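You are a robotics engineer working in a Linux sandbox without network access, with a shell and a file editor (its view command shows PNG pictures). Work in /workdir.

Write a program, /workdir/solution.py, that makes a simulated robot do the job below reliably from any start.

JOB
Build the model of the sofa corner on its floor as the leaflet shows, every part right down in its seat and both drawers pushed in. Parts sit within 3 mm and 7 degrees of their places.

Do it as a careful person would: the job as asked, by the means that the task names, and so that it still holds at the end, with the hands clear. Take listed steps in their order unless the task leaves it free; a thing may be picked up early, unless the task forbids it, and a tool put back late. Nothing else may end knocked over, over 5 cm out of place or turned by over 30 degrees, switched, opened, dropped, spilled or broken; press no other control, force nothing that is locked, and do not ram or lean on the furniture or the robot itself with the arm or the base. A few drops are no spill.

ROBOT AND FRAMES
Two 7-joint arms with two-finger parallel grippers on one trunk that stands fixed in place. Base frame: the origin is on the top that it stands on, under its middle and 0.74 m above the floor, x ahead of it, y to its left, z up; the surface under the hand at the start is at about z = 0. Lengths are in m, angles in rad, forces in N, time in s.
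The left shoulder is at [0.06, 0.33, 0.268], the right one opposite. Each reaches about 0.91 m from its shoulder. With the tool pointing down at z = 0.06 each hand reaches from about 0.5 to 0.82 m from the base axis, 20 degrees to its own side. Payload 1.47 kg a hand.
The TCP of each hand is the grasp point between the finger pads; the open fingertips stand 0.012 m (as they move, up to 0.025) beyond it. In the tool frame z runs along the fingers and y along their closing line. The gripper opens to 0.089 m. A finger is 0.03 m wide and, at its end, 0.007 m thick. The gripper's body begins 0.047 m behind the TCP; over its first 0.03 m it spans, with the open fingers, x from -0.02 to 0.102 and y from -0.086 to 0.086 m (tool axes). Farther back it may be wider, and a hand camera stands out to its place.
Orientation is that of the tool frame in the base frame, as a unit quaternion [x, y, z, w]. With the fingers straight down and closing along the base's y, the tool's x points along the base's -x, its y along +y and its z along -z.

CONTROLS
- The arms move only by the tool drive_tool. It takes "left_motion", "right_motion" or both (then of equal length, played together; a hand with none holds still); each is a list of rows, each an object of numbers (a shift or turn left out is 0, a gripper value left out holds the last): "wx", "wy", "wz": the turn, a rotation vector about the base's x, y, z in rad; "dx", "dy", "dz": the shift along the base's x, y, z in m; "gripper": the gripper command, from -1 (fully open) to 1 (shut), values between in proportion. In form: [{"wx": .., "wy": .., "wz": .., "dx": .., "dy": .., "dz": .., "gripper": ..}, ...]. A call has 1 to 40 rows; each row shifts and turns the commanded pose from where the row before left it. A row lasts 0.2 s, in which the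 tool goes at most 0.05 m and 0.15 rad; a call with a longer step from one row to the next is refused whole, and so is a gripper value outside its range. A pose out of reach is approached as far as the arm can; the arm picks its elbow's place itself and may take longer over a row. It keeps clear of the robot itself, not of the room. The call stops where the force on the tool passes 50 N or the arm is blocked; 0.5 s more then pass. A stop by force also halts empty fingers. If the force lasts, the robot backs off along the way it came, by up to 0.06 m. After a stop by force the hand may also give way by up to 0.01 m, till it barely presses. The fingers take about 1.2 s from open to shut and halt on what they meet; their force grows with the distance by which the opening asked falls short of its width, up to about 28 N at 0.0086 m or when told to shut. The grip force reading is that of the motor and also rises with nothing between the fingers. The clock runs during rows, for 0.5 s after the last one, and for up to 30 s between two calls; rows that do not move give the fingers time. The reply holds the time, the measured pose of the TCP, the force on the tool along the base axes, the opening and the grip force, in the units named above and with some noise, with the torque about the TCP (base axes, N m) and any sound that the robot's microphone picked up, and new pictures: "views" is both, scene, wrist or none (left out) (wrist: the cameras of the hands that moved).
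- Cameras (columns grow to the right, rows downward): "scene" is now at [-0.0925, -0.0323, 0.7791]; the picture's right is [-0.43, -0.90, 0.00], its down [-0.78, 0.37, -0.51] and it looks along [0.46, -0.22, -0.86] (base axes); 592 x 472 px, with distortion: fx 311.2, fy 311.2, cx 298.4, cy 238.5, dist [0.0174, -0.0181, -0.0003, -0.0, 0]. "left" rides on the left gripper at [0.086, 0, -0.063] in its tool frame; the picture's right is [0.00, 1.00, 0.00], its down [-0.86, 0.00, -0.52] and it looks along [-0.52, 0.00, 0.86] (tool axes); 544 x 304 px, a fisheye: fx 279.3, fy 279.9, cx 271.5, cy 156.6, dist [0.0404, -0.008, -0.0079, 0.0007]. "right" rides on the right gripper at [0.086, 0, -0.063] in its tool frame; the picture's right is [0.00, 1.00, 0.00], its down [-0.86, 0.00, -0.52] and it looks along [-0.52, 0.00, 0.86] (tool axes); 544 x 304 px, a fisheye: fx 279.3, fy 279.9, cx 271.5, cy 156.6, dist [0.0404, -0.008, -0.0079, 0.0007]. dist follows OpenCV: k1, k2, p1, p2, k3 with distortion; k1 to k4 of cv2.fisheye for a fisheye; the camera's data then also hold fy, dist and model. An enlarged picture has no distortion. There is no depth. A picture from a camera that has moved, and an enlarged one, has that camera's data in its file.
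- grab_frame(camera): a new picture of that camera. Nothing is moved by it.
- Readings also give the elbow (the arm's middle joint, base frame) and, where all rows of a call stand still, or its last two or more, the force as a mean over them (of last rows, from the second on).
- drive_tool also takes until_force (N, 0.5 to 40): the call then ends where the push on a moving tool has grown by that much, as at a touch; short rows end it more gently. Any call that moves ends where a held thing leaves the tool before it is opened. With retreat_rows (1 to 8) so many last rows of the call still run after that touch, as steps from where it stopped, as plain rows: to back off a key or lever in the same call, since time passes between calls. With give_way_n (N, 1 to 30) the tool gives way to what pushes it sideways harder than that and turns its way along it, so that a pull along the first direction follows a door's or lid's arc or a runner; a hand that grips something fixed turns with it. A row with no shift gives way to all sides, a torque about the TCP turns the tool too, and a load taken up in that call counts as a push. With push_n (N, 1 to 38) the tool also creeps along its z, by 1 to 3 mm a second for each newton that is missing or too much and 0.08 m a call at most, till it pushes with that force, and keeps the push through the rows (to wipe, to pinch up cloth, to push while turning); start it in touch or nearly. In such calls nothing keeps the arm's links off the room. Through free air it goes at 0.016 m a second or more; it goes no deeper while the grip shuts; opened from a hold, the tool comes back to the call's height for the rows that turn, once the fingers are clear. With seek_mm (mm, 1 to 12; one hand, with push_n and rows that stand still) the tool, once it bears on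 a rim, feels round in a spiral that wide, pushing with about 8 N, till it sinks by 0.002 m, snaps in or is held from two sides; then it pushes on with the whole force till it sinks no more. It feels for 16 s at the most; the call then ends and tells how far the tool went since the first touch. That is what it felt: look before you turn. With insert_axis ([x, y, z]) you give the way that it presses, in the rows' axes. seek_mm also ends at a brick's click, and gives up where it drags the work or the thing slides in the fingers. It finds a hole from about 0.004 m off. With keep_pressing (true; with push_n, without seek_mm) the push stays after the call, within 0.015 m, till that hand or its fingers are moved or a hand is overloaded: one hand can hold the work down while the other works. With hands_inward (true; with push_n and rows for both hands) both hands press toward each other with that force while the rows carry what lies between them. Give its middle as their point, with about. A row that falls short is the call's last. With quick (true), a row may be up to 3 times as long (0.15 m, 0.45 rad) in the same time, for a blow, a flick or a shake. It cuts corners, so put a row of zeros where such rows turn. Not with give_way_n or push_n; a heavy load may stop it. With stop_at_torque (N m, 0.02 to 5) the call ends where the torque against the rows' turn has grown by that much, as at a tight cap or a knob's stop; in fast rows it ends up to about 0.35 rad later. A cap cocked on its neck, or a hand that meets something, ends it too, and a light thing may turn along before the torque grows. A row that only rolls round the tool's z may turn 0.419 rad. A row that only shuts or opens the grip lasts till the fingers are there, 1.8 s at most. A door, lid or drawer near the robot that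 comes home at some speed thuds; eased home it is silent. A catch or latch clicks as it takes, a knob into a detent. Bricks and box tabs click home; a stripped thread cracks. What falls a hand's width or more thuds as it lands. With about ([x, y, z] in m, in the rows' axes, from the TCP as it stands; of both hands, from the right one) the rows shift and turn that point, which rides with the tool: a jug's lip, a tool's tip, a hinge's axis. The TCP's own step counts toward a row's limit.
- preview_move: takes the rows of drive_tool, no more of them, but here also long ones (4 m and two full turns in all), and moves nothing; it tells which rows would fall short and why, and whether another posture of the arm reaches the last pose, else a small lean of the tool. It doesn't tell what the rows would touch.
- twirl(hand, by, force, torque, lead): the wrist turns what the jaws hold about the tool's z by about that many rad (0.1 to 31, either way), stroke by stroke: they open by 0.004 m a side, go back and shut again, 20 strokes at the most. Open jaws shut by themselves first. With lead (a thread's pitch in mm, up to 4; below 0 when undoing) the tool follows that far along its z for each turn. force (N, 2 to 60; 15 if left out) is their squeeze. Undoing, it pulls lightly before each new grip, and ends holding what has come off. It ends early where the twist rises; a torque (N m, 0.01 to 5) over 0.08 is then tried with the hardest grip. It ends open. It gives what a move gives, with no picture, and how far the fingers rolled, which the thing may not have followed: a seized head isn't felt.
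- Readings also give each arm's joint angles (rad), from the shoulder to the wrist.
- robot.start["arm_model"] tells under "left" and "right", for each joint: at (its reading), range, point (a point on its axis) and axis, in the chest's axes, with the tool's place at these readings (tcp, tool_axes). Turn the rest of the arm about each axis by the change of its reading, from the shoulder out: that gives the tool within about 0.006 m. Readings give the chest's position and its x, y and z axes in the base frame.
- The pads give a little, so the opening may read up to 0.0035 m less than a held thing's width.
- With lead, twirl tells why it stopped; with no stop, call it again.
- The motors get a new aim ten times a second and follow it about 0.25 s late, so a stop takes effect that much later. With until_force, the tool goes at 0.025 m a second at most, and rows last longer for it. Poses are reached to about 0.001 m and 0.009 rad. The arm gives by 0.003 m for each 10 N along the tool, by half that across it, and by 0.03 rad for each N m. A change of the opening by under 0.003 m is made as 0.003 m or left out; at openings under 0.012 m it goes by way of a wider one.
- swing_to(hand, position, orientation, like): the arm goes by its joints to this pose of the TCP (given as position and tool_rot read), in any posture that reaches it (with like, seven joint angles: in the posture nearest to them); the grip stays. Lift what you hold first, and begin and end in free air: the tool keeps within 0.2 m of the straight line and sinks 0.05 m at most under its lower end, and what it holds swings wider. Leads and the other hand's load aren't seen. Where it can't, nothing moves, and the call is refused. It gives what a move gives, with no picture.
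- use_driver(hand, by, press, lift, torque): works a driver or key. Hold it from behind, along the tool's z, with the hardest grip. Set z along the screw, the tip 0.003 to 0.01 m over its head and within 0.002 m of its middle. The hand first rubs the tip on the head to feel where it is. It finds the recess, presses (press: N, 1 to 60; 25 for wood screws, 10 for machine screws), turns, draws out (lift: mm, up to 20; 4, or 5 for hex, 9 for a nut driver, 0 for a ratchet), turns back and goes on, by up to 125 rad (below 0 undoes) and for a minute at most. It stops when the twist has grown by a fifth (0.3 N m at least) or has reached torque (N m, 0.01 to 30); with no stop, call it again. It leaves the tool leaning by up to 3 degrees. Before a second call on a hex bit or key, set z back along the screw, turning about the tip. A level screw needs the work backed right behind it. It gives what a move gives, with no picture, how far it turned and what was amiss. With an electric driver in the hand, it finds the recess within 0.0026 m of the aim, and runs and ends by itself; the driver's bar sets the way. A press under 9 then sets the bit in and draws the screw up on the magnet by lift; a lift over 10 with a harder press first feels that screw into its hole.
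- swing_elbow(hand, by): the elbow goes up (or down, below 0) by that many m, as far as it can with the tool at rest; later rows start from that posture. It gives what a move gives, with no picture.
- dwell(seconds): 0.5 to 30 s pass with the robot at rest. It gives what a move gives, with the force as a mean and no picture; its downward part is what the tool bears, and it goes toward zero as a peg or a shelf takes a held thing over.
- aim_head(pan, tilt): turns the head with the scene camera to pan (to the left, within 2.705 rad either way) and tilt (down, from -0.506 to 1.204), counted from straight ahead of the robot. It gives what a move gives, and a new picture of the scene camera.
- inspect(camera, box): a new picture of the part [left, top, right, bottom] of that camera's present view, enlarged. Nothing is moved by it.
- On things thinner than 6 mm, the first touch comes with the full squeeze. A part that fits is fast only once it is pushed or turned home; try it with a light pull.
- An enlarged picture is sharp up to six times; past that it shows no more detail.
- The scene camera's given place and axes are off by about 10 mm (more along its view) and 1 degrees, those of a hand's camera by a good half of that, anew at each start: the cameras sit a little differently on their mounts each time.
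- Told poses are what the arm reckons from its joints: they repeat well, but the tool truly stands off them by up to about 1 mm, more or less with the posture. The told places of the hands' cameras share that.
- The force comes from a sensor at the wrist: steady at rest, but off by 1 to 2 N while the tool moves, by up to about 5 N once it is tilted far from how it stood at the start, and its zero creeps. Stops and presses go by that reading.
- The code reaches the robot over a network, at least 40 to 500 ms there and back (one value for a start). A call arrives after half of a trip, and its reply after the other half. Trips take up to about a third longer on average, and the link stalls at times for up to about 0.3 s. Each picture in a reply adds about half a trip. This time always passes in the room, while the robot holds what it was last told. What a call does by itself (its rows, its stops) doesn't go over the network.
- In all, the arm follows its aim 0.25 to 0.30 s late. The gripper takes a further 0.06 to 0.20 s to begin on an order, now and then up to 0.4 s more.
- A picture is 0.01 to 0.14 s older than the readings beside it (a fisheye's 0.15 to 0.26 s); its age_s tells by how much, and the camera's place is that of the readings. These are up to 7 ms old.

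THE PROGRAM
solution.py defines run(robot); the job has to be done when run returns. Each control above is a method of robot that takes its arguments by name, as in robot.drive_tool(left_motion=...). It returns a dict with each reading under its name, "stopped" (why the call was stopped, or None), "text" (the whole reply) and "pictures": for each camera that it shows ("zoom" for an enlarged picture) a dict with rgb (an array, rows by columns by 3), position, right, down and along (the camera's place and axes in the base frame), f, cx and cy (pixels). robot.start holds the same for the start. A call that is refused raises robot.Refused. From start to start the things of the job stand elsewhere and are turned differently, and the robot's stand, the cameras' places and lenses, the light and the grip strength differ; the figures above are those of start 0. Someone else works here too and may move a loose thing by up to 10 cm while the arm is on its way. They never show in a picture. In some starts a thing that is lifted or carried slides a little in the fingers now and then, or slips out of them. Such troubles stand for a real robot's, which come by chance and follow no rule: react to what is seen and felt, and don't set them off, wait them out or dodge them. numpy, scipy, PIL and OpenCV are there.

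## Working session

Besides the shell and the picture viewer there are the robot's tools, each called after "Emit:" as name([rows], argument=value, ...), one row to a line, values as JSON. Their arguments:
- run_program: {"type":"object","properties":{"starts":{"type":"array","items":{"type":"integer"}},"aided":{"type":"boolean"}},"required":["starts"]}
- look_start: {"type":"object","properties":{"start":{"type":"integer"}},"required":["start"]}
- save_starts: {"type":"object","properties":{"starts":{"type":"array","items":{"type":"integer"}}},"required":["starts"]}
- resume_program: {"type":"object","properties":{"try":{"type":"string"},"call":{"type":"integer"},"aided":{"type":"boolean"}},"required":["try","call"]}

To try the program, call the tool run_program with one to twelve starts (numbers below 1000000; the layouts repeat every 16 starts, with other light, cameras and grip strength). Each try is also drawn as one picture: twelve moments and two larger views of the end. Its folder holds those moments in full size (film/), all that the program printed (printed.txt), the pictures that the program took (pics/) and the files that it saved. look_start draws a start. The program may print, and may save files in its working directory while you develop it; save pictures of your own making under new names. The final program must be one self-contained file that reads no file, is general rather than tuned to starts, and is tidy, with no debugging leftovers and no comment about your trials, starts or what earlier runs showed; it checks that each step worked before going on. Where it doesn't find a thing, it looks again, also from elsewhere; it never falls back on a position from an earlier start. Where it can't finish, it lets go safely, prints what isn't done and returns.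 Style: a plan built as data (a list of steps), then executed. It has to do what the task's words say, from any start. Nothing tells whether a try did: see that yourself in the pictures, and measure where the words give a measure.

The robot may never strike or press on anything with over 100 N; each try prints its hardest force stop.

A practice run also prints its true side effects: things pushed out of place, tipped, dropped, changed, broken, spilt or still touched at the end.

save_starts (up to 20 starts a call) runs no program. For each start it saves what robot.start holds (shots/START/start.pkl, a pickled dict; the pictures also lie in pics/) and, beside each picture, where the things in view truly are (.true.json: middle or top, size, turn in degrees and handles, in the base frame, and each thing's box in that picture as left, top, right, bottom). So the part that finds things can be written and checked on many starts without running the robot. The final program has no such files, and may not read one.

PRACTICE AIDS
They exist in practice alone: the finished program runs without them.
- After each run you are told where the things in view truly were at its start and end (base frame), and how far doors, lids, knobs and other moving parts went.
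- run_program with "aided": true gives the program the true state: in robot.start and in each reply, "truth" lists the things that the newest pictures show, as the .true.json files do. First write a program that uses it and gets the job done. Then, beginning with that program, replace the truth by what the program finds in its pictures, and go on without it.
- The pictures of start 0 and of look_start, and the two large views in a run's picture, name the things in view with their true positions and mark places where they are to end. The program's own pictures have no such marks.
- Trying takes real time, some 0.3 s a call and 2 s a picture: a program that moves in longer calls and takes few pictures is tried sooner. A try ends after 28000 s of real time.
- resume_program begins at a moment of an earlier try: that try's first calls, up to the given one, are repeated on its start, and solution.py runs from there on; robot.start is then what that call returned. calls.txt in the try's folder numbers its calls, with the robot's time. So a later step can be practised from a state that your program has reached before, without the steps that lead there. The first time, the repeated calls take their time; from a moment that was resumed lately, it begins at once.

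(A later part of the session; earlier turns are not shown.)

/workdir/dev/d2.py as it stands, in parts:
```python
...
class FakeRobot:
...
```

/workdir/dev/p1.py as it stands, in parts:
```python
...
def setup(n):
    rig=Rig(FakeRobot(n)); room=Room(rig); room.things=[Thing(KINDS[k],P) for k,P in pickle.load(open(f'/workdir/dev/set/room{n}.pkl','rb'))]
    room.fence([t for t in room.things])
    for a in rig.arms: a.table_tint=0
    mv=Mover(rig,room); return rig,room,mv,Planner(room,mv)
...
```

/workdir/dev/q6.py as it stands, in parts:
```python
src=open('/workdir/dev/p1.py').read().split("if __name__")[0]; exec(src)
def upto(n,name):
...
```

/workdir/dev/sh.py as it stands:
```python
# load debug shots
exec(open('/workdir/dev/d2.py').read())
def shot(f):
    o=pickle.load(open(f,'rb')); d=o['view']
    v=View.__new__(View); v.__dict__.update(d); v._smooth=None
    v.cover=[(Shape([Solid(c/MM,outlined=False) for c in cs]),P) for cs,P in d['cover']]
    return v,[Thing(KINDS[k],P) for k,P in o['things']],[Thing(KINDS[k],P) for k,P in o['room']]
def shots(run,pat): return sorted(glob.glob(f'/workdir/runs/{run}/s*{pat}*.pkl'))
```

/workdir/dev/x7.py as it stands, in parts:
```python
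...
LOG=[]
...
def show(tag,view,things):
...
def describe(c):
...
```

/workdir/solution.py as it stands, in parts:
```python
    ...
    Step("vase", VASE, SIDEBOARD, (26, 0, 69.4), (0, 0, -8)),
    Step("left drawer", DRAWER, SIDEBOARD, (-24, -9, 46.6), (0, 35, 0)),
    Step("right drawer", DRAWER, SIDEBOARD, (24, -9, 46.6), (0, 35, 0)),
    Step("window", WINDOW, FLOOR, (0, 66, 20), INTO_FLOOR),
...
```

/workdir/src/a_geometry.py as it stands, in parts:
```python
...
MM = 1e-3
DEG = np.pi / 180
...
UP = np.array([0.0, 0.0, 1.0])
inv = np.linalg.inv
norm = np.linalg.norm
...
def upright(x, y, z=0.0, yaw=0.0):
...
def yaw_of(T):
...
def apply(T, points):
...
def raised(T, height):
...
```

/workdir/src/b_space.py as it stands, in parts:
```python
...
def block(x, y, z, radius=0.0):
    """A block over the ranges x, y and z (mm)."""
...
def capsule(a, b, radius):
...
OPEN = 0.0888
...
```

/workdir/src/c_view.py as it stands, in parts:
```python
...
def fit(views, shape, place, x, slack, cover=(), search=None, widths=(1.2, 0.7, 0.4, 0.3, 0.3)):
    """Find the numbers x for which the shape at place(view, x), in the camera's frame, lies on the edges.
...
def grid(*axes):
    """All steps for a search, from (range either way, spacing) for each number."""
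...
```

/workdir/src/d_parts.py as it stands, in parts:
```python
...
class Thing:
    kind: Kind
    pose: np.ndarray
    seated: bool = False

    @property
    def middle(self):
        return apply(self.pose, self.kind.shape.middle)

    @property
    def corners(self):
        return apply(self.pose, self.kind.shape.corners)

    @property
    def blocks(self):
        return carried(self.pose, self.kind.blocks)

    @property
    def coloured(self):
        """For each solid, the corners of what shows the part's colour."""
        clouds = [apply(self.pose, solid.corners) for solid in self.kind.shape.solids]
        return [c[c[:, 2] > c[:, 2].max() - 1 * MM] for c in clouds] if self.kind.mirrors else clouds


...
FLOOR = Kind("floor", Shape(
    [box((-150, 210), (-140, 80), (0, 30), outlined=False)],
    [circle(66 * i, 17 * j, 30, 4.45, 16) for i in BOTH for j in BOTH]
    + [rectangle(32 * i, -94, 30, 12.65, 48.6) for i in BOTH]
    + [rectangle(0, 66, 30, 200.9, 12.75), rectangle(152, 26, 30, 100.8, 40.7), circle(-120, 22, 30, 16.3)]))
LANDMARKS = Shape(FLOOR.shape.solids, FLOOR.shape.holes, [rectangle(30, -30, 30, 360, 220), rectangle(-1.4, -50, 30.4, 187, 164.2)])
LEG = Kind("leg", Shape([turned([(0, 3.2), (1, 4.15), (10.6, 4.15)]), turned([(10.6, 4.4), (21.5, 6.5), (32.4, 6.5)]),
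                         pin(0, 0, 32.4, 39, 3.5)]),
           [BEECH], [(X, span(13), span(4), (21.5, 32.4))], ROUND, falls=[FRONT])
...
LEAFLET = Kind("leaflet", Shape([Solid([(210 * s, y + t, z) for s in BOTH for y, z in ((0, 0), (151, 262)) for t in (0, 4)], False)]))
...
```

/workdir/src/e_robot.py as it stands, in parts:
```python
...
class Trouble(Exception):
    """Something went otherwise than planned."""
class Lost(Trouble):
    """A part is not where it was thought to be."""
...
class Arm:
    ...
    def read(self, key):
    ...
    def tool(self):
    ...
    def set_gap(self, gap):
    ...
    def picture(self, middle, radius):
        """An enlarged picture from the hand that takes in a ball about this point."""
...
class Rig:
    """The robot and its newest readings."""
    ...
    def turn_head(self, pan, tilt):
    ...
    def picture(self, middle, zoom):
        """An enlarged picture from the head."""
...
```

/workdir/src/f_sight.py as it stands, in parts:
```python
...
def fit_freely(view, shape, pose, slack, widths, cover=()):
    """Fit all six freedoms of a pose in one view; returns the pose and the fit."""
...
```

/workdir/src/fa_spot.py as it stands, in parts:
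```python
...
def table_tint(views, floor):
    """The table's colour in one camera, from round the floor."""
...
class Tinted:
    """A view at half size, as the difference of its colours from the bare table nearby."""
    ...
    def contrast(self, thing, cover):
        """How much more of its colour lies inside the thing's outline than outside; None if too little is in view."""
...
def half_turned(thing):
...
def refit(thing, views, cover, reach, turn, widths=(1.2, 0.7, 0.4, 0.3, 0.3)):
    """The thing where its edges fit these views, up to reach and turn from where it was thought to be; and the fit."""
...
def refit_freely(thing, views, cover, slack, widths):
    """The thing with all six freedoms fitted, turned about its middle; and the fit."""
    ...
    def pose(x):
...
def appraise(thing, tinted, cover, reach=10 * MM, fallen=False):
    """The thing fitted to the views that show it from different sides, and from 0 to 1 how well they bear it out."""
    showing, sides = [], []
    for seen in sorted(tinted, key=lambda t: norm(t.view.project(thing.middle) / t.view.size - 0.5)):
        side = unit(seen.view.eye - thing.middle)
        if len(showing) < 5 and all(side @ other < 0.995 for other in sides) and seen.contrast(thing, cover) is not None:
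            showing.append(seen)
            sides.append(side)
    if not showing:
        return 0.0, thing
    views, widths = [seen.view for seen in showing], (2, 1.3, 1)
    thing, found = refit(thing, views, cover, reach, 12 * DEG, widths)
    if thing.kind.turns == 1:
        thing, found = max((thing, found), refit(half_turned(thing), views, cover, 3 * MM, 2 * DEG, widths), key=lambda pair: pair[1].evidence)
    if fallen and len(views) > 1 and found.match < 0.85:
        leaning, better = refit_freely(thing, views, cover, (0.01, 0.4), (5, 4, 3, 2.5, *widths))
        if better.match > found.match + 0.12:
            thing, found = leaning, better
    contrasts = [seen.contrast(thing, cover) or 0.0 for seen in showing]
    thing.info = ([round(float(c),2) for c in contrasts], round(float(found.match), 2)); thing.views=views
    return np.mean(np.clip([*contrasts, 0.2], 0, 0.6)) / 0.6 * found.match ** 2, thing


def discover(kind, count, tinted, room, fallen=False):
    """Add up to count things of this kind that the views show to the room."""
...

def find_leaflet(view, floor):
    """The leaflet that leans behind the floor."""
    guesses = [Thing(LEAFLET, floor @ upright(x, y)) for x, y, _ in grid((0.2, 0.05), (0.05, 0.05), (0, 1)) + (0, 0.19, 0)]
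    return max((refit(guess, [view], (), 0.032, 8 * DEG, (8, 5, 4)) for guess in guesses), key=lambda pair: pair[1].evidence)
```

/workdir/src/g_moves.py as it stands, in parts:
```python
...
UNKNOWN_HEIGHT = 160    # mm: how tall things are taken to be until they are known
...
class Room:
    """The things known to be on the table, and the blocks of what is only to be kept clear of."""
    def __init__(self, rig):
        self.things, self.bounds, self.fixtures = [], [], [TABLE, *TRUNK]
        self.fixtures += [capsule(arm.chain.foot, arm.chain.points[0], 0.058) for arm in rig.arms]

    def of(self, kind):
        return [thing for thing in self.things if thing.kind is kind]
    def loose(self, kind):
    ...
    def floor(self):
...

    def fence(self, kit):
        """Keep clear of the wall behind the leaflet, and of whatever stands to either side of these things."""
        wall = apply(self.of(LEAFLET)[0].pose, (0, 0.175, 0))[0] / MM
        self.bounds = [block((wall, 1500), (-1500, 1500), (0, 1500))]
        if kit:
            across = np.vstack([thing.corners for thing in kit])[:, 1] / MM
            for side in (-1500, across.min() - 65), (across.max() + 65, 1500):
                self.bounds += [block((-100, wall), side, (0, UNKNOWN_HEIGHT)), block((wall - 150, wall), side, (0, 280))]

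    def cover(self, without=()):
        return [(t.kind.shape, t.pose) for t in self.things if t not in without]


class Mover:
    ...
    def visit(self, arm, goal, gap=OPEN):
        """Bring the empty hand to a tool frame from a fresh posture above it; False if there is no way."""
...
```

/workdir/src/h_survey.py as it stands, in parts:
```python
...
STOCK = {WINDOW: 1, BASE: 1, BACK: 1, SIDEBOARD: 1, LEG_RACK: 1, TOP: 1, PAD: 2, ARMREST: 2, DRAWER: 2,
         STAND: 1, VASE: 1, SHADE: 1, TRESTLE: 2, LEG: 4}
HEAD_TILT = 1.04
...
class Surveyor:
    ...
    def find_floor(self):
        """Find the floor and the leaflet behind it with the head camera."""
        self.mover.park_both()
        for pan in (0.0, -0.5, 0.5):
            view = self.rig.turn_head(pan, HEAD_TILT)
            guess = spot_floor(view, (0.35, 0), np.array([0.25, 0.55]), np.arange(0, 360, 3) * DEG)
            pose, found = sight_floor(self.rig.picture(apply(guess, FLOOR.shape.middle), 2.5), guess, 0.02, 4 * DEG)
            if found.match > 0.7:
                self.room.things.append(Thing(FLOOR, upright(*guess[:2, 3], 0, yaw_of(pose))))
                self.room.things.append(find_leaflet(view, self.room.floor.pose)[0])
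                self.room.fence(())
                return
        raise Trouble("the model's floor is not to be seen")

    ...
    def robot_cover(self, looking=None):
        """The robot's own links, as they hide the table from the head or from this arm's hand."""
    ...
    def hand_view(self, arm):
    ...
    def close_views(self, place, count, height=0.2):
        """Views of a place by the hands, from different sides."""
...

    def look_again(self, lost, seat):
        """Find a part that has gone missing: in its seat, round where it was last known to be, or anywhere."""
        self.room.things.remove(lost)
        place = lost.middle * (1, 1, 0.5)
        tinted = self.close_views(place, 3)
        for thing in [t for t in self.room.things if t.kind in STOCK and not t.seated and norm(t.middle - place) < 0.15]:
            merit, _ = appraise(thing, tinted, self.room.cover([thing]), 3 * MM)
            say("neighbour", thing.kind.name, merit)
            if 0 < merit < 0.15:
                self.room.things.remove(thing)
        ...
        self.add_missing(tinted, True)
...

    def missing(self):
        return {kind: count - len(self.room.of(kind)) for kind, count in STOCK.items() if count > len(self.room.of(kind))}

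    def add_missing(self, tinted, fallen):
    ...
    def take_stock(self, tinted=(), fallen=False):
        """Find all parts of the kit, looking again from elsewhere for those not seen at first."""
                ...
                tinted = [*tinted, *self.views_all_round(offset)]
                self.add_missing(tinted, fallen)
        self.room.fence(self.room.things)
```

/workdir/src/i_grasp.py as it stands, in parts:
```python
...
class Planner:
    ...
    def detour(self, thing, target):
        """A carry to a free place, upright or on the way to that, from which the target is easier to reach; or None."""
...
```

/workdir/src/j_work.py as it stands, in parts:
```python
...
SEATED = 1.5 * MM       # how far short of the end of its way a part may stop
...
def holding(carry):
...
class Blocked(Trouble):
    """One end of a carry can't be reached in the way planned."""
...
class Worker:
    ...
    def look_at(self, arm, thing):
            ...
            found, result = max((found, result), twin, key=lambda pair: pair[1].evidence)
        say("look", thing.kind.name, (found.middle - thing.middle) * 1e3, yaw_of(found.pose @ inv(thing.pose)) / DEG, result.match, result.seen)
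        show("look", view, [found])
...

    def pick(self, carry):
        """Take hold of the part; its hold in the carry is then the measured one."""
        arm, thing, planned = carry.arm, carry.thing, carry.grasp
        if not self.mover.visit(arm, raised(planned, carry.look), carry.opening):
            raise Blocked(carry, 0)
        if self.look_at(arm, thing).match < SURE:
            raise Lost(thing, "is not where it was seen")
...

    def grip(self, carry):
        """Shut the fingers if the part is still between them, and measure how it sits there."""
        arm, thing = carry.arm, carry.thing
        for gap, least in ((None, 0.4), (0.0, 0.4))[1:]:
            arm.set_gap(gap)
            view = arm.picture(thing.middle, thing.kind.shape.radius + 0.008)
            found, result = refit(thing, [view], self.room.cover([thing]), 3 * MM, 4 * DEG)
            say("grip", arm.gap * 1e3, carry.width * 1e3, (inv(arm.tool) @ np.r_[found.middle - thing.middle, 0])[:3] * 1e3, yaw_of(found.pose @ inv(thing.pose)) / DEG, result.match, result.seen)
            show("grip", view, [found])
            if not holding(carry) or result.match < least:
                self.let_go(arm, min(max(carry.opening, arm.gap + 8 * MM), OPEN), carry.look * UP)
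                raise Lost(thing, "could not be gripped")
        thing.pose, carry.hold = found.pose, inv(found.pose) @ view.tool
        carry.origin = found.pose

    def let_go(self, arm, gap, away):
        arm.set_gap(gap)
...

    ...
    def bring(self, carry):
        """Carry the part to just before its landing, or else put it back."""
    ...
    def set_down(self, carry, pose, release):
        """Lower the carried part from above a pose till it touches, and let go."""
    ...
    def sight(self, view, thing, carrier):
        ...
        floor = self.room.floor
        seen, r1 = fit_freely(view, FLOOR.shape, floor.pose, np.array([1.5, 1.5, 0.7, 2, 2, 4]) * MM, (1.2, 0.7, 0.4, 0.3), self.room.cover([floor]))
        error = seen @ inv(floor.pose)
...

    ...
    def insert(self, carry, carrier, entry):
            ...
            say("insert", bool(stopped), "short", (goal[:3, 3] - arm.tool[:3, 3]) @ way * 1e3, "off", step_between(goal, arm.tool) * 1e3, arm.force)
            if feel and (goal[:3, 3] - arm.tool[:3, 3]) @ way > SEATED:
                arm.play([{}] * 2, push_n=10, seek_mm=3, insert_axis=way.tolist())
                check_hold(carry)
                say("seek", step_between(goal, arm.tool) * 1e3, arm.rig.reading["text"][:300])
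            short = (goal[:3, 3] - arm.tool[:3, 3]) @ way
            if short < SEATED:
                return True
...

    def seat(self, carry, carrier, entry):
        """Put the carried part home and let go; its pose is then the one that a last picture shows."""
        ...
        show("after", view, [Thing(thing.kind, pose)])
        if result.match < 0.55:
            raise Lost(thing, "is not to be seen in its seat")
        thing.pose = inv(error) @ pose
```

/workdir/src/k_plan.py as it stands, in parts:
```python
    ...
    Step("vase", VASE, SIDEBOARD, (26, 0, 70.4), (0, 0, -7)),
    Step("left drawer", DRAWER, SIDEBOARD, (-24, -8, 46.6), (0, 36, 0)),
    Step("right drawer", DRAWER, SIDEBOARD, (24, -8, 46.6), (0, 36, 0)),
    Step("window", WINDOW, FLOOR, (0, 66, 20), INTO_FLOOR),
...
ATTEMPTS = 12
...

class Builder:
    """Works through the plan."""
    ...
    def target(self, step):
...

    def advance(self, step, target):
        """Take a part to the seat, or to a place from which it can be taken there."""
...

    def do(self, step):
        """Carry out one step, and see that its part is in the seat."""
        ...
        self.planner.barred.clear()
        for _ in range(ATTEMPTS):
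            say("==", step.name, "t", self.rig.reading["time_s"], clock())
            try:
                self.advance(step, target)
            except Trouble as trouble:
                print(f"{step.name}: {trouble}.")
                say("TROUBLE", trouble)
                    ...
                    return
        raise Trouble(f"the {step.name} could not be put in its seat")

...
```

```bash
cd /workdir && python - <<'EOF'
def sub(f,a,b,c=1):
    s=open(f).read(); assert s.count(a)>=1,(f,a); open(f,'w').write(s.replace(a,b,c))
def between(f,a,b,new):
    s=open(f).read(); i=s.index(a); j=s.index(b,i) if b else len(s); open(f,'w').write(s[:i]+new+s[j:])
P='src/k_plan.py'
sub(P,"(-24, -8, 46.6), (0, 36, 0)","(-24, -9, 46.6), (0, 35, 0)"); sub(P,"(24, -8, 46.6), (0, 36, 0)","(24, -9, 46.6), (0, 35, 0)")

sub('src/d_parts.py','''    seated: bool = False
''','''    seated: bool = False
    doubt: bool = False     # its front and back were not clearly told apart
''')
P='src/fa_spot.py'
between(P,"    if thing.kind.turns == 1:\n        thing, found = max(","    if fallen and",'''    doubt = False
    if thing.kind.turns == 1:
        twin, rival = refit(half_turned(thing), views, cover, 3 * MM, 2 * DEG, widths)
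        doubt = abs(rival.evidence - found.evidence) < 0.12
        if rival.evidence > found.evidence:
            thing, found = twin, rival
''')
sub(P,"    contrasts = [seen","    thing.doubt = doubt\n    contrasts = [seen")
between(P,"def find_leaflet(",None,'''def find_leaflet(view, near, reach):
    """The leaflet, up to reach (along it and across it) from a pose; and the fit."""
    guesses = [Thing(LEAFLET, near @ upright(x, y)) for x, y in grid((reach[0], 0.05), (reach[1], 0.05))]
    return max((refit(guess, [view], (), 0.032, 8 * DEG, (8, 5, 4)) for guess in guesses), key=lambda pair: pair[1].evidence)
''')

P='src/g_moves.py'
between(P,"    def fence(self, kit):","    def cover(self",'''    def fence(self):
        """Keep clear of the wall, and of whatever stands to either side of the known things."""
        across = np.vstack([thing.corners for thing in self.things if not thing.seated])[:, 1] / MM
        self.sides = min(self.sides[0], across.min() - 65), max(self.sides[1], across.max() + 65)
        self.bounds = []
        for side in (-1500, self.sides[0]), (self.sides[1], 1500):
            self.bounds += [block((-100, self.wall), side, (0, UNKNOWN_HEIGHT)), block((self.wall - 150, self.wall), side, (0, 280))]

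    def add_wall(self, leaflet):
        self.wall = apply(leaflet.pose, (0, 0.175, 0))[0] / MM
        self.fixtures.append(block((self.wall, 1500), (-1500, 1500), (0, 1500)))

''')
sub(P,'''        self.fixtures += [capsule(arm.chain.foot, arm.chain.points[0], 0.058) for arm in rig.arms]
''','''        self.fixtures += [capsule(arm.chain.foot, arm.chain.points[0], 0.058) for arm in rig.arms]
        self.wall, self.sides = 1500, (0, 0)
''')

P='src/h_survey.py'
sub(P,'''                self.room.things.append(find_leaflet(view, self.room.floor.pose)[0])
                self.room.fence(())
''','''                self.room.things.append(find_leaflet(view, self.room.floor.pose @ upright(0, 0.19), (0.2, 0.05))[0])
                self.room.add_wall(self.room.things[-1])
''')
sub(P,"self.room.fence(self.room.things)","self.room.fence()")
between(P,"    def look_again(self","    def missing(self",'''    def face_model(self):
        middle = self.room.floor.middle
        self.rig.turn_head(float(np.arctan2(middle[1], middle[0] + 0.1)), HEAD_TILT - 0.05)

    def absent(self, tinted):
        """The loose things that these views should show and don't."""
        gone = []
        for thing in self.room.things:
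            if thing.kind in STOCK and not thing.seated:
                contrasts = [c for c in (seen.contrast(thing, self.room.cover([thing])) for seen in tinted) if c is not None]
                if contrasts and max(contrasts) < 0.25:
                    say("faint", thing.kind.name, (thing.middle * 1e3).round(), np.array(contrasts))
                gone += [thing] * bool(contrasts and max(contrasts) < 0.06)
        return gone

    def keep_watch(self, arm):
        """Follow the leaflet with the head, and tell which things round the hand have been moved."""
        leaflet = self.room.of(LEAFLET)[0]
        view = self.rig.picture(leaflet.middle, 1.3)
        view.cover = self.robot_cover()
        stayed, result = find_leaflet(view, leaflet.pose, (0, 0))
        moved, rival = find_leaflet(view, leaflet.pose, (0.1, 0.1)) if result.match < 0.7 else (stayed, result)
        say("leaflet", (stayed.middle - leaflet.middle) * 1e3, result.match, result.seen, result.evidence, "rival", (moved.middle - leaflet.middle) * 1e3, rival.match, rival.evidence)
        show("head", view, [moved])
        if rival.evidence > max(result.evidence, 0) + 0.15:
            leaflet.pose = moved.pose
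        seen = self.hand_view(arm)
        show("wide", seen.view, [x for x in self.room.things if x.kind in STOCK and not x.seated][::-1])
        return self.absent([seen])

    def settle_doubt(self, thing):
        """Tell the front of a part from its back by a closer look."""
        merit, seen = appraise(thing, self.close_views(thing.middle, 3, 0.17), self.room.cover([thing]), 5 * MM)
        say("doubt", thing.kind.name, merit, yaw_of(seen.pose @ inv(thing.pose)) / DEG, seen.doubt)
        thing.pose, thing.doubt = seen.pose if merit > 0.3 else thing.pose, False

    def seen_at(self, thing, views):
        """The thing as these views show it near its pose, or None where they don't; and how much of it they take in."""
        found, result = refit_freely(thing, views, self.room.cover([thing]), (2 * MM, 0.03), (2, 1.3, 1, 0.8))
        say("seen at", thing.kind.name, result.x * 1e3, result.match, result.seen)
        return found if result.match > 0.6 else None, result.seen

    def look_again(self, lost, seat):
        """Find a part that has gone missing: in its seat, round where it was last known to be, or anywhere."""
        self.room.things.remove(lost)
        place = lost.middle * (1, 1, 0.5)
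        tinted = self.close_views(place, 3)
        for thing in self.absent(tinted):
            self.room.things.remove(thing)
        if norm(seat[:3, 3] - lost.pose[:3, 3]) < 0.06:
            thing, _ = self.seen_at(Thing(lost.kind, seat), [seen.view for seen in tinted])
            self.room.things += [thing] * bool(thing)
        self.add_missing(tinted, True)
        for k, t in enumerate(tinted):
            show("again", t.view, [x for x in self.room.things if x.kind in STOCK and not x.seated][::-1])
        self.take_stock(tinted, True)

''')
sub(P,'''        self.room.fence()
''','''        self.room.fence()
        if self.turned_away:
            self.face_model()
''')
sub(P,'''        if self.turned_away:
            self.face_model()
''','')
sub(P,'''                self.add_missing(tinted, fallen)
        self.room.fence()''','''                self.face_model()
                self.add_missing(tinted, fallen)
        self.room.fence()''')

P='src/j_work.py'
between(P,"        if thing.kind.turns == 1:\n            twin","        say(\"look\"","")
sub(P,'''    def pick(self, carry):
        """Take hold of the part; its hold in the carry is then the measured one."""
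        arm, thing, planned = carry.arm, carry.thing, carry.grasp
        if not self.mover.visit(arm, raised(planned, carry.look), carry.opening):
            raise Blocked(carry, 0)
''','''    def approach(self, carry):
        if not self.mover.visit(carry.arm, raised(carry.grasp, carry.look), carry.opening):
            raise Blocked(carry, 0)

    def pick(self, carry):
        """Take hold of the part from above it; its hold in the carry is then the measured one."""
        arm, thing, planned = carry.arm, carry.thing, carry.grasp
''')
between(P,"    def grip(self, carry):","    def let_go(",'''    def grip(self, carry):
        """Shut the fingers, and measure how the part sits in them."""
        arm, thing = carry.arm, carry.thing
        arm.set_gap(0.0)
        view = arm.picture(thing.middle, thing.kind.shape.radius + 0.008)
        found, result = refit(thing, [view], self.room.cover([thing]), 3 * MM, 4 * DEG)
        say("grip", arm.gap * 1e3, carry.width * 1e3, (inv(arm.tool) @ np.r_[found.middle - thing.middle, 0])[:3] * 1e3, yaw_of(found.pose @ inv(thing.pose)) / DEG, result.match, result.seen)
        show("grip", view, [found])
        if not holding(carry) or result.match < 0.45:
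            self.let_go(arm, min(max(carry.opening, arm.gap + 8 * MM), OPEN), carry.look * UP)
            raise Lost(thing, "could not be gripped")
        thing.pose, carry.origin, carry.hold = found.pose, found.pose, inv(found.pose) @ view.tool

''')
sub(P,"fit_freely(view, FLOOR.shape, floor.pose, np.array([1.5","fit_freely(view, LANDMARKS, floor.pose, np.array([1.5")
sub(P,"if feel and (goal[:3, 3] - arm.tool[:3, 3]) @ way > SEATED:","short = (goal[:3, 3] - arm.tool[:3, 3]) @ way\n            if short > SEATED and (feel or short < norm(entry) - 3.5 * MM):")
sub(P,'arm.rig.reading["text"][:300])','arm.rig.reading["stopped"], arm.rig.reading["text"][-300:].replace("\\n", "|"))')
sub(P,"if result.match < 0.55:\n            raise Lost(thing, \"is not to be","if result.match < 0.55 or result.seen < 0.05:\n            raise Lost(thing, \"is not to be")

P='src/k_plan.py'
between(P,"    def advance(self","    def do(self",'''    def fetch(self, carry, watchful):
        """Pick a part up and bring it to just before its landing."""
        self.worker.approach(carry)
        for thing in self.surveyor.keep_watch(carry.arm) if watchful else ():
            say("WOULD RAISE", thing.kind.name, thing is carry.thing)
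        self.worker.pick(carry)
        self.worker.bring(carry)

    def advance(self, step, target, watchful):
        """Take a part to the seat, or to a place from which it can be taken there."""
        if not self.room.loose(step.kind):
            self.surveyor.take_stock(fallen=True)
        parts = self.room.loose(step.kind)
        if not parts:
            raise Unfinished(f"no {step.kind.name} is to be seen")
        for thing in parts:
            if thing.doubt:
                self.surveyor.settle_doubt(thing)
        carry = next(filter(None, (self.planner.carry(thing, target) for thing in parts)), None)
        if carry:
            say("carry", describe(carry))
            self.fetch(carry, watchful)
            self.worker.seat(carry, self.room.of(step.carrier)[0], target.entry)
            return
        carry = next(filter(None, (self.planner.detour(thing, target) for thing in parts)), None)
        if not carry:
            self.planner.barred.clear()
            raise Lost(parts[0], "can't be taken as it was seen")
        say("detour", describe(carry))
        self.fetch(carry, watchful)
        self.worker.set_down(carry, carry.landing, carry.release)

''')
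sub(P,"for _ in range(ATTEMPTS):","for attempt in range(ATTEMPTS):")
sub(P,"self.advance(step, target)","self.advance(step, target, attempt < 3)")
sub(P,'raise Trouble(f"the {step.name} could','raise Unfinished(f"the {step.name} could')
sub(P,"    except Trouble as trouble:\n        print(f\"Stopped","    except (Trouble, Unfinished) as trouble:\n        print(f\"Stopped")
sub(P,"class Builder:",'''class Unfinished(Exception):
    """A step can't be done."""


class Builder:''')
sub('dev/p1.py',"room.fence([t for t in room.things])","room.add_wall(room.of(LEAFLET)[0]); room.fence()")
EOF
cat > dev/q7.py <<'EOF'
exec(open('/workdir/dev/sh.py').read())
def say(*a): print(*a)
def tinted_of(fs,n):
    out=[]
    for f in fs:
        v,th,room=shot(f); out.append(v)
    fl=[t for t in room if t.kind is FLOOR][0]
    tint=table_tint(out,fl.pose)
    rig=Rig(FakeRobot(n)); R=Room(rig); R.things=room
    return [Tinted(v,tint) for v in out],R
if __name__=='__main__':
    T,R=tinted_of(shots('021_start2','again')[:3],2)
    t0=time.time(); 
    for t in discover(LEG,1,T,R,True): print(t.middle*1e3,t.pose[2,:3],yaw_of(t.pose)/DEG,t.info)
    print(time.time()-t0,[(round(m,2),(t.middle*1e3).round()) for m,t in LOG[-1][1]])
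EOF
python dev/q7.py
```

```text
[ 313.52 -153.89   36.23] [-0.    0.99  0.11] -44.05547369903291 ([0.64, 0.51, 0.66], 0.97)
2.0015246868133545 [(np.float64(0.74), array([ 314., -154.,   36.]))]
```

```bash
cd /workdir && wc -l src/*.py dev/x7.py && cat src/k_plan.py && cat dev/x7.py && cat dev/build.py
```

```text
   181 src/a_geometry.py
   173 src/b_space.py
   181 src/c_view.py
   142 src/d_parts.py
   191 src/e_robot.py
    80 src/f_sight.py
   214 src/fa_spot.py
   177 src/g_moves.py
   197 src/h_survey.py
   245 src/i_grasp.py
   226 src/j_work.py
   146 src/k_plan.py
    28 dev/x7.py
  2181 total


# ---------------------------------------------------------------------------
# The plan, in the leaflet's order
# ---------------------------------------------------------------------------

@dataclass
class Step:
    name: str
    kind: Kind
    carrier: Kind           # the part that holds the seat
    seat: tuple             # where the part's origin ends, in the carrier's frame (mm)
    travel: tuple           # its way from the mouth of the seat to the end (mm)


INTO_FLOOR, ONTO_PINS = (0, 0, -10), (0, 0, -7.8)
PLAN = [
    Step("rear left leg", LEG, FLOOR, (-66, 17, 20), INTO_FLOOR),
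    Step("rear right leg", LEG, FLOOR, (66, 17, 20), INTO_FLOOR),
    Step("front left leg", LEG, FLOOR, (-66, -17, 20), INTO_FLOOR),
    Step("front right leg", LEG, FLOOR, (66, -17, 20), INTO_FLOOR),
    Step("sofa base", BASE, FLOOR, (0, 0, 52), (0, 0, -6.6)),
    Step("left seat pad", PAD, BASE, (-32.7, -8.2, 16), ONTO_PINS),
    Step("right seat pad", PAD, BASE, (32.7, -8.2, 16), ONTO_PINS),
    Step("sofa back", BACK, BASE, (0, 21.2, 16), ONTO_PINS),
    Step("left armrest", ARMREST, BASE, (-75.2, -8.2, 16), ONTO_PINS),
    Step("right armrest", ARMREST, BASE, (75.2, -8.2, 16), ONTO_PINS),
    Step("left trestle", TRESTLE, FLOOR, (-32, -94, 20), INTO_FLOOR),
    Step("right trestle", TRESTLE, FLOOR, (32, -94, 20), INTO_FLOOR),
    Step("table top", TOP, FLOOR, (0, -94, 62), (0, 0, -8.6)),
    Step("lamp stand", STAND, FLOOR, (-120, 22, 20), INTO_FLOOR),
    Step("lampshade", SHADE, STAND, (0, 0, 100), (0, 0, -12)),
    Step("sideboard", SIDEBOARD, FLOOR, (152, 26, 20), INTO_FLOOR),
    Step("vase", VASE, SIDEBOARD, (26, 0, 70.4), (0, 0, -7)),
    Step("left drawer", DRAWER, SIDEBOARD, (-24, -9, 46.6), (0, 35, 0)),
    Step("right drawer", DRAWER, SIDEBOARD, (24, -9, 46.6), (0, 35, 0)),
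    Step("window", WINDOW, FLOOR, (0, 66, 20), INTO_FLOOR),
]

ATTEMPTS = 12
IN_PLACE, IN_LINE = 2.5 * MM, 4 * DEG


def in_place(thing, target):
    """The pose of the seat if the thing stands in it, else None."""
    poses = target.pose @ spins(target.turns)
    pose = poses[np.argmax(np.einsum("nij,ij->n", poses[:, :3, :3], thing.pose[:3, :3]))]
    off = step_between(pose, thing.pose)
    turn = off[3:5] if target.turns == ROUND else off[3:]
    return pose if norm(off[:3]) < IN_PLACE and norm(turn) < IN_LINE else None


class Unfinished(Exception):
    """A step can't be done."""


class Builder:
    """Works through the plan."""

    def __init__(self, robot):
        self.rig = Rig(robot)
        self.room = Room(self.rig)
        self.mover = Mover(self.rig, self.room)
        self.surveyor = Surveyor(self.rig, self.room, self.mover)
        self.planner = Planner(self.room, self.mover)
        self.worker = Worker(self.room, self.mover)
        self.done = {}

    def get_ready(self):
        self.surveyor.find_floor()
        self.surveyor.calibrate_hands()
        self.surveyor.calibrate_head()
        self.surveyor.take_stock()

    def target(self, step):
        carrier = self.room.of(step.carrier)[0].pose
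        return Target(carrier @ frame(np.array(step.seat) * MM), step.kind.turns, carrier[:3, :3] @ np.array(step.travel) * MM)

    def fetch(self, carry, watchful):
        """Pick a part up and bring it to just before its landing."""
        self.worker.approach(carry)
        for thing in self.surveyor.keep_watch(carry.arm) if watchful else ():
            say("WOULD RAISE", thing.kind.name, thing is carry.thing)
        self.worker.pick(carry)
        self.worker.bring(carry)

    def advance(self, step, target, watchful):
        """Take a part to the seat, or to a place from which it can be taken there."""
        if not self.room.loose(step.kind):
            self.surveyor.take_stock(fallen=True)
        parts = self.room.loose(step.kind)
        if not parts:
            raise Unfinished(f"no {step.kind.name} is to be seen")
        for thing in parts:
            if thing.doubt:
                self.surveyor.settle_doubt(thing)
        carry = next(filter(None, (self.planner.carry(thing, target) for thing in parts)), None)
        if carry:
            say("carry", describe(carry))
            self.fetch(carry, watchful)
            self.worker.seat(carry, self.room.of(step.carrier)[0], target.entry)
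            return
        carry = next(filter(None, (self.planner.detour(thing, target) for thing in parts)), None)
        if not carry:
            self.planner.barred.clear()
            raise Lost(parts[0], "can't be taken as it was seen")
        say("detour", describe(carry))
        self.fetch(carry, watchful)
        self.worker.set_down(carry, carry.landing, carry.release)

    def do(self, step):
        """Carry out one step, and see that its part is in the seat."""
        target = self.target(step)
        self.planner.barred.clear()
        for attempt in range(ATTEMPTS):
            say("==", step.name, "t", self.rig.reading["time_s"], clock())
            try:
                self.advance(step, target, attempt < 3)
            except Trouble as trouble:
                print(f"{step.name}: {trouble}.")
                say("TROUBLE", trouble)
                if isinstance(trouble, Blocked):
                    self.planner.barred.add(trouble.name)
                elif isinstance(trouble, Lost):
                    self.surveyor.look_again(trouble.thing, target.pose)
            for thing in self.room.loose(step.kind):
                pose = in_place(thing, target)
                if pose is not None:
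                    thing.pose, thing.seated, self.done[step.name] = pose, True, thing
                    return
        raise Unfinished(f"the {step.name} could not be put in its seat")


def run(robot):
    builder = Builder(robot)
    ROOM[0] = builder.room
    try:
        builder.get_ready()
        for step in PLAN:
            builder.do(step)
    except (Trouble, Unfinished) as trouble:
        print(f"Stopped: {trouble}.")
    builder.mover.park_both()
    finish(builder)
    undone = [step.name for step in PLAN if step.name not in builder.done]
    print(f"Not done: {', '.join(undone)}." if undone else "The model is built.")
import pickle,time,base64,zlib
LOG=[]
np.set_printoptions(precision=2,suppress=True,linewidth=170)
OUT=open('log.txt','w')
def say(*a):
    OUT.write(' '.join(f'{x:.2f}' if isinstance(x,float) else str(x) for x in a)+'\n'); OUT.flush()
SHOTS=[0]
def show(tag,view,things):
    im=view.rgb[...,::-1].copy()
    for t in things:
        e=Edges(view,t.kind.shape,inv(view.T)@t.pose,0.001)
        for p,k in zip(e.pixels,e.kind): cv2.circle(im,tuple(map(int,np.round(p))),1,[(0,0,255),(255,0,0),(0,255,0)][k],-1)
    SHOTS[0]+=1; name=f's{SHOTS[0]:03d}_{tag}_{things[0].kind.name.replace(" ","")}'
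    cv2.imwrite(name+'.jpg',im[::-1,::-1])
    pickle.dump(dict(view=dict({n:x for n,x in view.__dict__.items() if n not in('cover','_smooth')},cover=[([s.corners for s in sh.solids],P) for sh,P in view.cover]),
        things=[(t.kind.name,t.pose) for t in things],room=[(t.kind.name,t.pose) for t in ROOM[0].things]),open(name+'.pkl','wb'))
ROOM=[None]
T0=time.time()
def clock(): return round(time.time()-T0)
def describe(c):
    def tilt(T): return np.copysign(np.arccos(np.clip(-T[2,2],-1,1)),T[2,0])/DEG
    return f'{c.arm.name[0].upper()} from {(c.thing.middle*1e3).round()} w{c.width*1e3:.0f} t{tilt(c.grasp):.0f}/{tilt(c.landing@c.hold):.0f} m{(c.opening-c.width)*500:.0f}/{(c.release-c.width)*500:.0f} h{(apply(c.hold,(0,0,fingertip(c.width)))*1e3).round().astype(int).tolist()} so{norm(c.standoff)*1e3:.0f}'
def finish(b):
    fl=b.room.floor
    b.rig.turn_head(float(np.arctan2(fl.middle[1],0.45)),HEAD_TILT); v=b.rig.picture(fl.middle+0.03*UP,4)
    cv2.imwrite('final.jpg',v.rgb[...,::-1])
    pickle.dump([(t.kind.name,t.pose,t.seated) for t in b.room.things],open('room.pkl','wb'))
    say('floor pose',fl.pose[:3,3]*1e3,yaw_of(fl.pose)/DEG); print(clock(),'s')
# usage: build.py [extra files...]  -> solution.py = src/*.py + extras
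import sys,glob
txt=''.join(open(f).read() for f in sorted(glob.glob('/workdir/src/*.py')))
for f in sys.argv[1:]: txt+='\n\n'+open(f).read()
open('/workdir/solution.py','w').write(txt); print(len(txt.splitlines()),'lines')
```

```bash
cd /workdir && cat src/j_work.py
```

```text
# ---------------------------------------------------------------------------
# Picking up, carrying and seating
# ---------------------------------------------------------------------------

TOUCH = 5.0             # N
CREEP = 1.2 * MM        # a row's length where a touch is expected
LOW_HOVER = 7 * MM      # how far before the mouth of the seat the last picture is taken
SEATED = 1.5 * MM       # how far short of the end of its way a part may stop
SURE = 0.72             # the least match of a part that is where it is thought to be


def refit_held(view, kind, hold, cover):
    """The tool's frame in the held part's as a picture shows it, with the part where it was or slid in the fingers."""
    down = -view.tool[2, :3]
    axes = frame(turn=np.c_[np.cross((0, 1, 0), down), (0, 1, 0), down]) @ frame((0, 0, 0.015))

    def pose(x):
        return axes @ twist(x) @ inv(axes) @ inv(hold)

    def place(v, x):
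        return inv(v.T) @ v.tool @ pose(x)

    still = fit([view], kind.shape, place, np.zeros(6), np.array([0.3, 0.4, 0.3, 4, 6, 8]) * MM, cover, widths=(0.7, 0.4, 0.3))
    steps = grid((0, 1), (0, 1), (0.008, 0.001), (0, 1), (0.2, 0.02), (0, 1)) + (0, 0, 0.005, 0, 0, 0)
    moved = fit([view], kind.shape, place, np.zeros(6), np.array([0.5, 0.4, 8, 6, 150, 10]) * MM, cover,
                (steps, 0.015 + 0.2 * kind.shape.radius, 0.6 * MM))
    found = moved if moved.match > still.match + 0.08 else still
    say("held", kind.name, "still", still.x * 1e3, still.match, "moved", moved.x * 1e3, moved.match)
    return inv(pose(found.x)), found


def holding(carry):
    return abs(carry.arm.gap - carry.width + 1.5 * MM) < 3.5 * MM


def check_hold(carry):
    """Note where the carried part is now; raises Lost if it has left the fingers."""
    carry.thing.pose = carry.arm.tool @ inv(carry.hold)
    if not holding(carry) or "left the tool" in (carry.arm.rig.reading["stopped"] or ""):
        raise Lost(carry.thing, "slipped out of the fingers")


class Blocked(Trouble):
    """One end of a carry can't be reached in the way planned."""

    def __init__(self, carry, end):
        super().__init__(f"the {carry.arm.name} hand can't {('take', 'deliver')[end]} the {carry.thing.kind.name} that way")
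        self.name = carry.names[end]


class Worker:
    """Does the handling of one part at a time."""

    def __init__(self, room, mover):
        self.room, self.mover = room, mover

    def look_at(self, arm, thing):
        """Set the pose of a loose thing right from a picture close by; returns the fit."""
        view = arm.picture(thing.middle, thing.kind.shape.radius + 0.035)
        cover = self.room.cover([thing])
        found, result = refit(thing, [view], cover, 8 * MM, 10 * DEG)
        say("look", thing.kind.name, (found.middle - thing.middle) * 1e3, yaw_of(found.pose @ inv(thing.pose)) / DEG, result.match, result.seen)
        show("look", view, [found])
        if result.match > SURE:
            thing.pose = found.pose
        return result

    def approach(self, carry):
        if not self.mover.visit(carry.arm, raised(carry.grasp, carry.look), carry.opening):
            raise Blocked(carry, 0)

    def pick(self, carry):
        """Take hold of the part from above it; its hold in the carry is then the measured one."""
        arm, thing, planned = carry.arm, carry.thing, carry.grasp
        if self.look_at(arm, thing).match < SURE:
            raise Lost(thing, "is not where it was seen")
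        gaps = carry.width, carry.opening
        for other in self.room.things:
            if other.kind.grips and other is not thing and not other.seated and hand_room(carry.grasp[None], gaps, other.blocks)[0] < 6 * MM:
                self.look_at(arm, other)
        change = step_between(planned, carry.grasp)
        if norm(change[:3]) > 0.012 or norm(change[3:]) > 0.25 or hand_room(carry.grasp[None], gaps, self.room.blocks([thing]))[0] < 1 * MM:
            raise Trouble(f"the {thing.kind.name} needs another grasp")
        if not arm.can_follow([raised(carry.grasp, carry.look - 0.012), carry.grasp]):
            raise Blocked(carry, 0)
        arm.drive(raised(carry.grasp, carry.look - 0.012), rest=0)
        if arm.drive(carry.grasp, pace=0.005, until_force=TOUCH):
            arm.drive(raised(carry.grasp, carry.look))
            raise Lost(thing, "was in the way of the fingers")
        thing.pose, carry.spin = thing.pose @ carry.spin, np.eye(4)
        self.grip(carry)

    def grip(self, carry):
        """Shut the fingers, and measure how the part sits in them."""
        arm, thing = carry.arm, carry.thing
        arm.set_gap(0.0)
        view = arm.picture(thing.middle, thing.kind.shape.radius + 0.008)
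        found, result = refit(thing, [view], self.room.cover([thing]), 3 * MM, 4 * DEG)
        say("grip", arm.gap * 1e3, carry.width * 1e3, (inv(arm.tool) @ np.r_[found.middle - thing.middle, 0])[:3] * 1e3, yaw_of(found.pose @ inv(thing.pose)) / DEG, result.match, result.seen)
        show("grip", view, [found])
        if not holding(carry) or result.match < 0.45:
            self.let_go(arm, min(max(carry.opening, arm.gap + 8 * MM), OPEN), carry.look * UP)
            raise Lost(thing, "could not be gripped")
        thing.pose, carry.origin, carry.hold = found.pose, found.pose, inv(found.pose) @ view.tool

    def let_go(self, arm, gap, away):
        arm.set_gap(gap)
        arm.drive(shifted(arm.aim, away), pace=0.015)

    def transport(self, carry, pose):
        """Carry the part to a pose; False if there is no way."""
        try:
            arrived = self.mover.go(carry.arm, pose @ carry.hold, carry.width, (carry.thing, inv(carry.hold)))
        except Trouble:
            check_hold(carry)
            raise
        check_hold(carry)
        return arrived

    def bring(self, carry):
        """Carry the part to just before its landing, or else put it back."""
        try:
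            arrived = self.transport(carry, shifted(carry.landing, carry.standoff))
        except Lost:
            raise
        except Trouble as trouble:
            print(f"On the way with the {carry.thing.kind.name}: {trouble}.")
            arrived = False
        if not arrived:
            self.put_back(carry)
            raise Blocked(carry, 1)

    def put_back(self, carry):
        """Stand the part where it was taken from or, if there is no way there, on what is under it."""
        if norm(carry.thing.pose[:3, 3] - carry.origin[:3, 3]) < 3 * MM or self.transport(carry, raised(carry.origin, 0.02)):
            self.set_down(carry, carry.origin, carry.opening)
        else:
            self.set_down(carry, raised(carry.thing.pose, -carry.thing.corners[:, 2].min()), carry.opening)
            raise Lost(carry.thing, "had to be left on the way")

    def set_down(self, carry, pose, release):
        """Lower the carried part from above a pose till it touches, and let go."""
        arm, thing = carry.arm, carry.thing
        view = arm.picture(thing.middle, thing.kind.shape.radius + 0.02)
        carry.hold, _ = refit_held(view, thing.kind, carry.hold, ())
        goal = pose @ carry.hold
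        if not arm.drive(raised(goal, 4 * MM), pace=0.005, until_force=TOUCH):
            arm.drive(raised(goal, -3 * MM), pace=CREEP, rest=0, until_force=3.0)
        check_hold(carry)
        say("set down", step_between(goal, arm.tool) * 1e3)
        thing.pose = pose
        self.let_go(arm, release, 0.04 * UP)

    def sight(self, view, thing, carrier):
        """The carrier's pose as this view shows it, where the camera's own errors are those for the part."""
        floor = self.room.floor
        seen, r1 = fit_freely(view, LANDMARKS, floor.pose, np.array([1.5, 1.5, 0.7, 2, 2, 4]) * MM, (1.2, 0.7, 0.4, 0.3), self.room.cover([floor]))
        error = seen @ inv(floor.pose)
        say("floor", r1.x * 1e3, r1.spread[:3] * 1e3, r1.match, r1.seen)
        if carrier is not floor:
            cover = [(shape, error @ pose) for shape, pose in self.room.cover([carrier, thing])] + [(thing.kind.shape, thing.pose)]
            slack = np.array([1.5, 1.5, 0.4, 2, 2, 1e-3 if carrier.kind.turns == ROUND else 10]) * MM
            seen, r2 = fit_freely(view, carrier.kind.shape, error @ carrier.pose, slack, (1.2, 0.7, 0.4, 0.3), cover)
            say("carrier", r2.x * 1e3, r2.spread[:3] * 1e3, r2.match, r2.seen)
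        return seen

    def sight_seat(self, carry, carrier):
        """The tool frame at which the held part is in its seat, from a picture of both."""
        arm, thing = carry.arm, carry.thing
        check_hold(carry)
        view = arm.picture(carry.landing[:3, 3], 0.11)
        carry.hold, _ = refit_held(view, thing.kind, carry.hold, self.room.cover([thing]))
        thing.pose = view.tool @ inv(carry.hold)
        seen = self.sight(view, thing, carrier)
        show("seat", view, [thing, Thing(carrier.kind, seen)])
        return seen @ inv(carrier.pose) @ carry.landing @ carry.hold

    def insert(self, carry, carrier, entry):
        """Move the carried part home in its seat; False if it doesn't go in."""
        arm, way = carry.arm, unit(entry)
        goal = self.sight_seat(carry, carrier)
        if norm(carry.standoff) > norm(entry) + LOW_HOVER + 6 * MM:
            arm.drive(shifted(goal, carry.standoff + 3 * MM * way), rest=0)
            arm.drive(shifted(goal, -entry - LOW_HOVER * way), pace=0.005, rest=2, until_force=TOUCH)
            goal = self.sight_seat(carry, carrier)
        for feel in (False, False, True, True):
            arm.drive(shifted(goal, -entry - 6 * MM * way), shifted(goal, -entry - 2.5 * MM * way), rest=1)
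            check_hold(carry)
            stopped = arm.drive(shifted(goal, 3 * MM * way), pace=CREEP, rest=0, until_force=TOUCH)
            check_hold(carry)
            say("insert", bool(stopped), "short", (goal[:3, 3] - arm.tool[:3, 3]) @ way * 1e3, "off", step_between(goal, arm.tool) * 1e3, arm.force)
            short = (goal[:3, 3] - arm.tool[:3, 3]) @ way
            if short > SEATED and (feel or short < norm(entry) - 3.5 * MM):
                arm.play([{}] * 2, push_n=10, seek_mm=3, insert_axis=way.tolist())
                check_hold(carry)
                say("seek", step_between(goal, arm.tool) * 1e3, arm.rig.reading["stopped"], arm.rig.reading["text"][-300:].replace("\n", "|"))
            short = (goal[:3, 3] - arm.tool[:3, 3]) @ way
            if short < SEATED:
                return True
            arm.drive(shifted(arm.aim, -(max(norm(entry) - short, 0) + 5 * MM) * way), pace=0.004, rest=2)
            goal = self.sight_seat(carry, carrier)
        return False

    def seat(self, carry, carrier, entry):
        """Put the carried part home and let go; its pose is then the one that a last picture shows."""
        arm, thing = carry.arm, carry.thing
        if not self.insert(carry, carrier, entry):
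            arm.drive(shifted(carry.landing, carry.standoff) @ carry.hold, pace=0.01)
            check_hold(carry)
            self.put_back(carry)
            raise Blocked(carry, 1)
        thing.pose = carry.landing
        self.let_go(arm, carry.release, -0.012 * unit(entry))
        arm.drive(raised(arm.aim, 0.04), rest=2)
        view = arm.picture(thing.middle, max(thing.kind.shape.radius + 0.03, 0.09))
        error = self.sight(view, thing, self.room.floor) @ inv(self.room.floor.pose)
        cover = [(shape, error @ pose) for shape, pose in self.room.cover([thing])]
        slack = np.array([2, 2, 2, 20, 20, 1e-3 if thing.kind.turns == ROUND else 20]) * MM
        pose, result = fit_freely(view, thing.kind.shape, error @ carry.landing, slack, (1.5, 1, 0.6, 0.4), cover)
        say("after", result.x * 1e3, result.match, result.seen)
        show("after", view, [Thing(thing.kind, pose)])
        if result.match < 0.55 or result.seen < 0.05:
            raise Lost(thing, "is not to be seen in its seat")
        thing.pose = inv(error) @ pose
```

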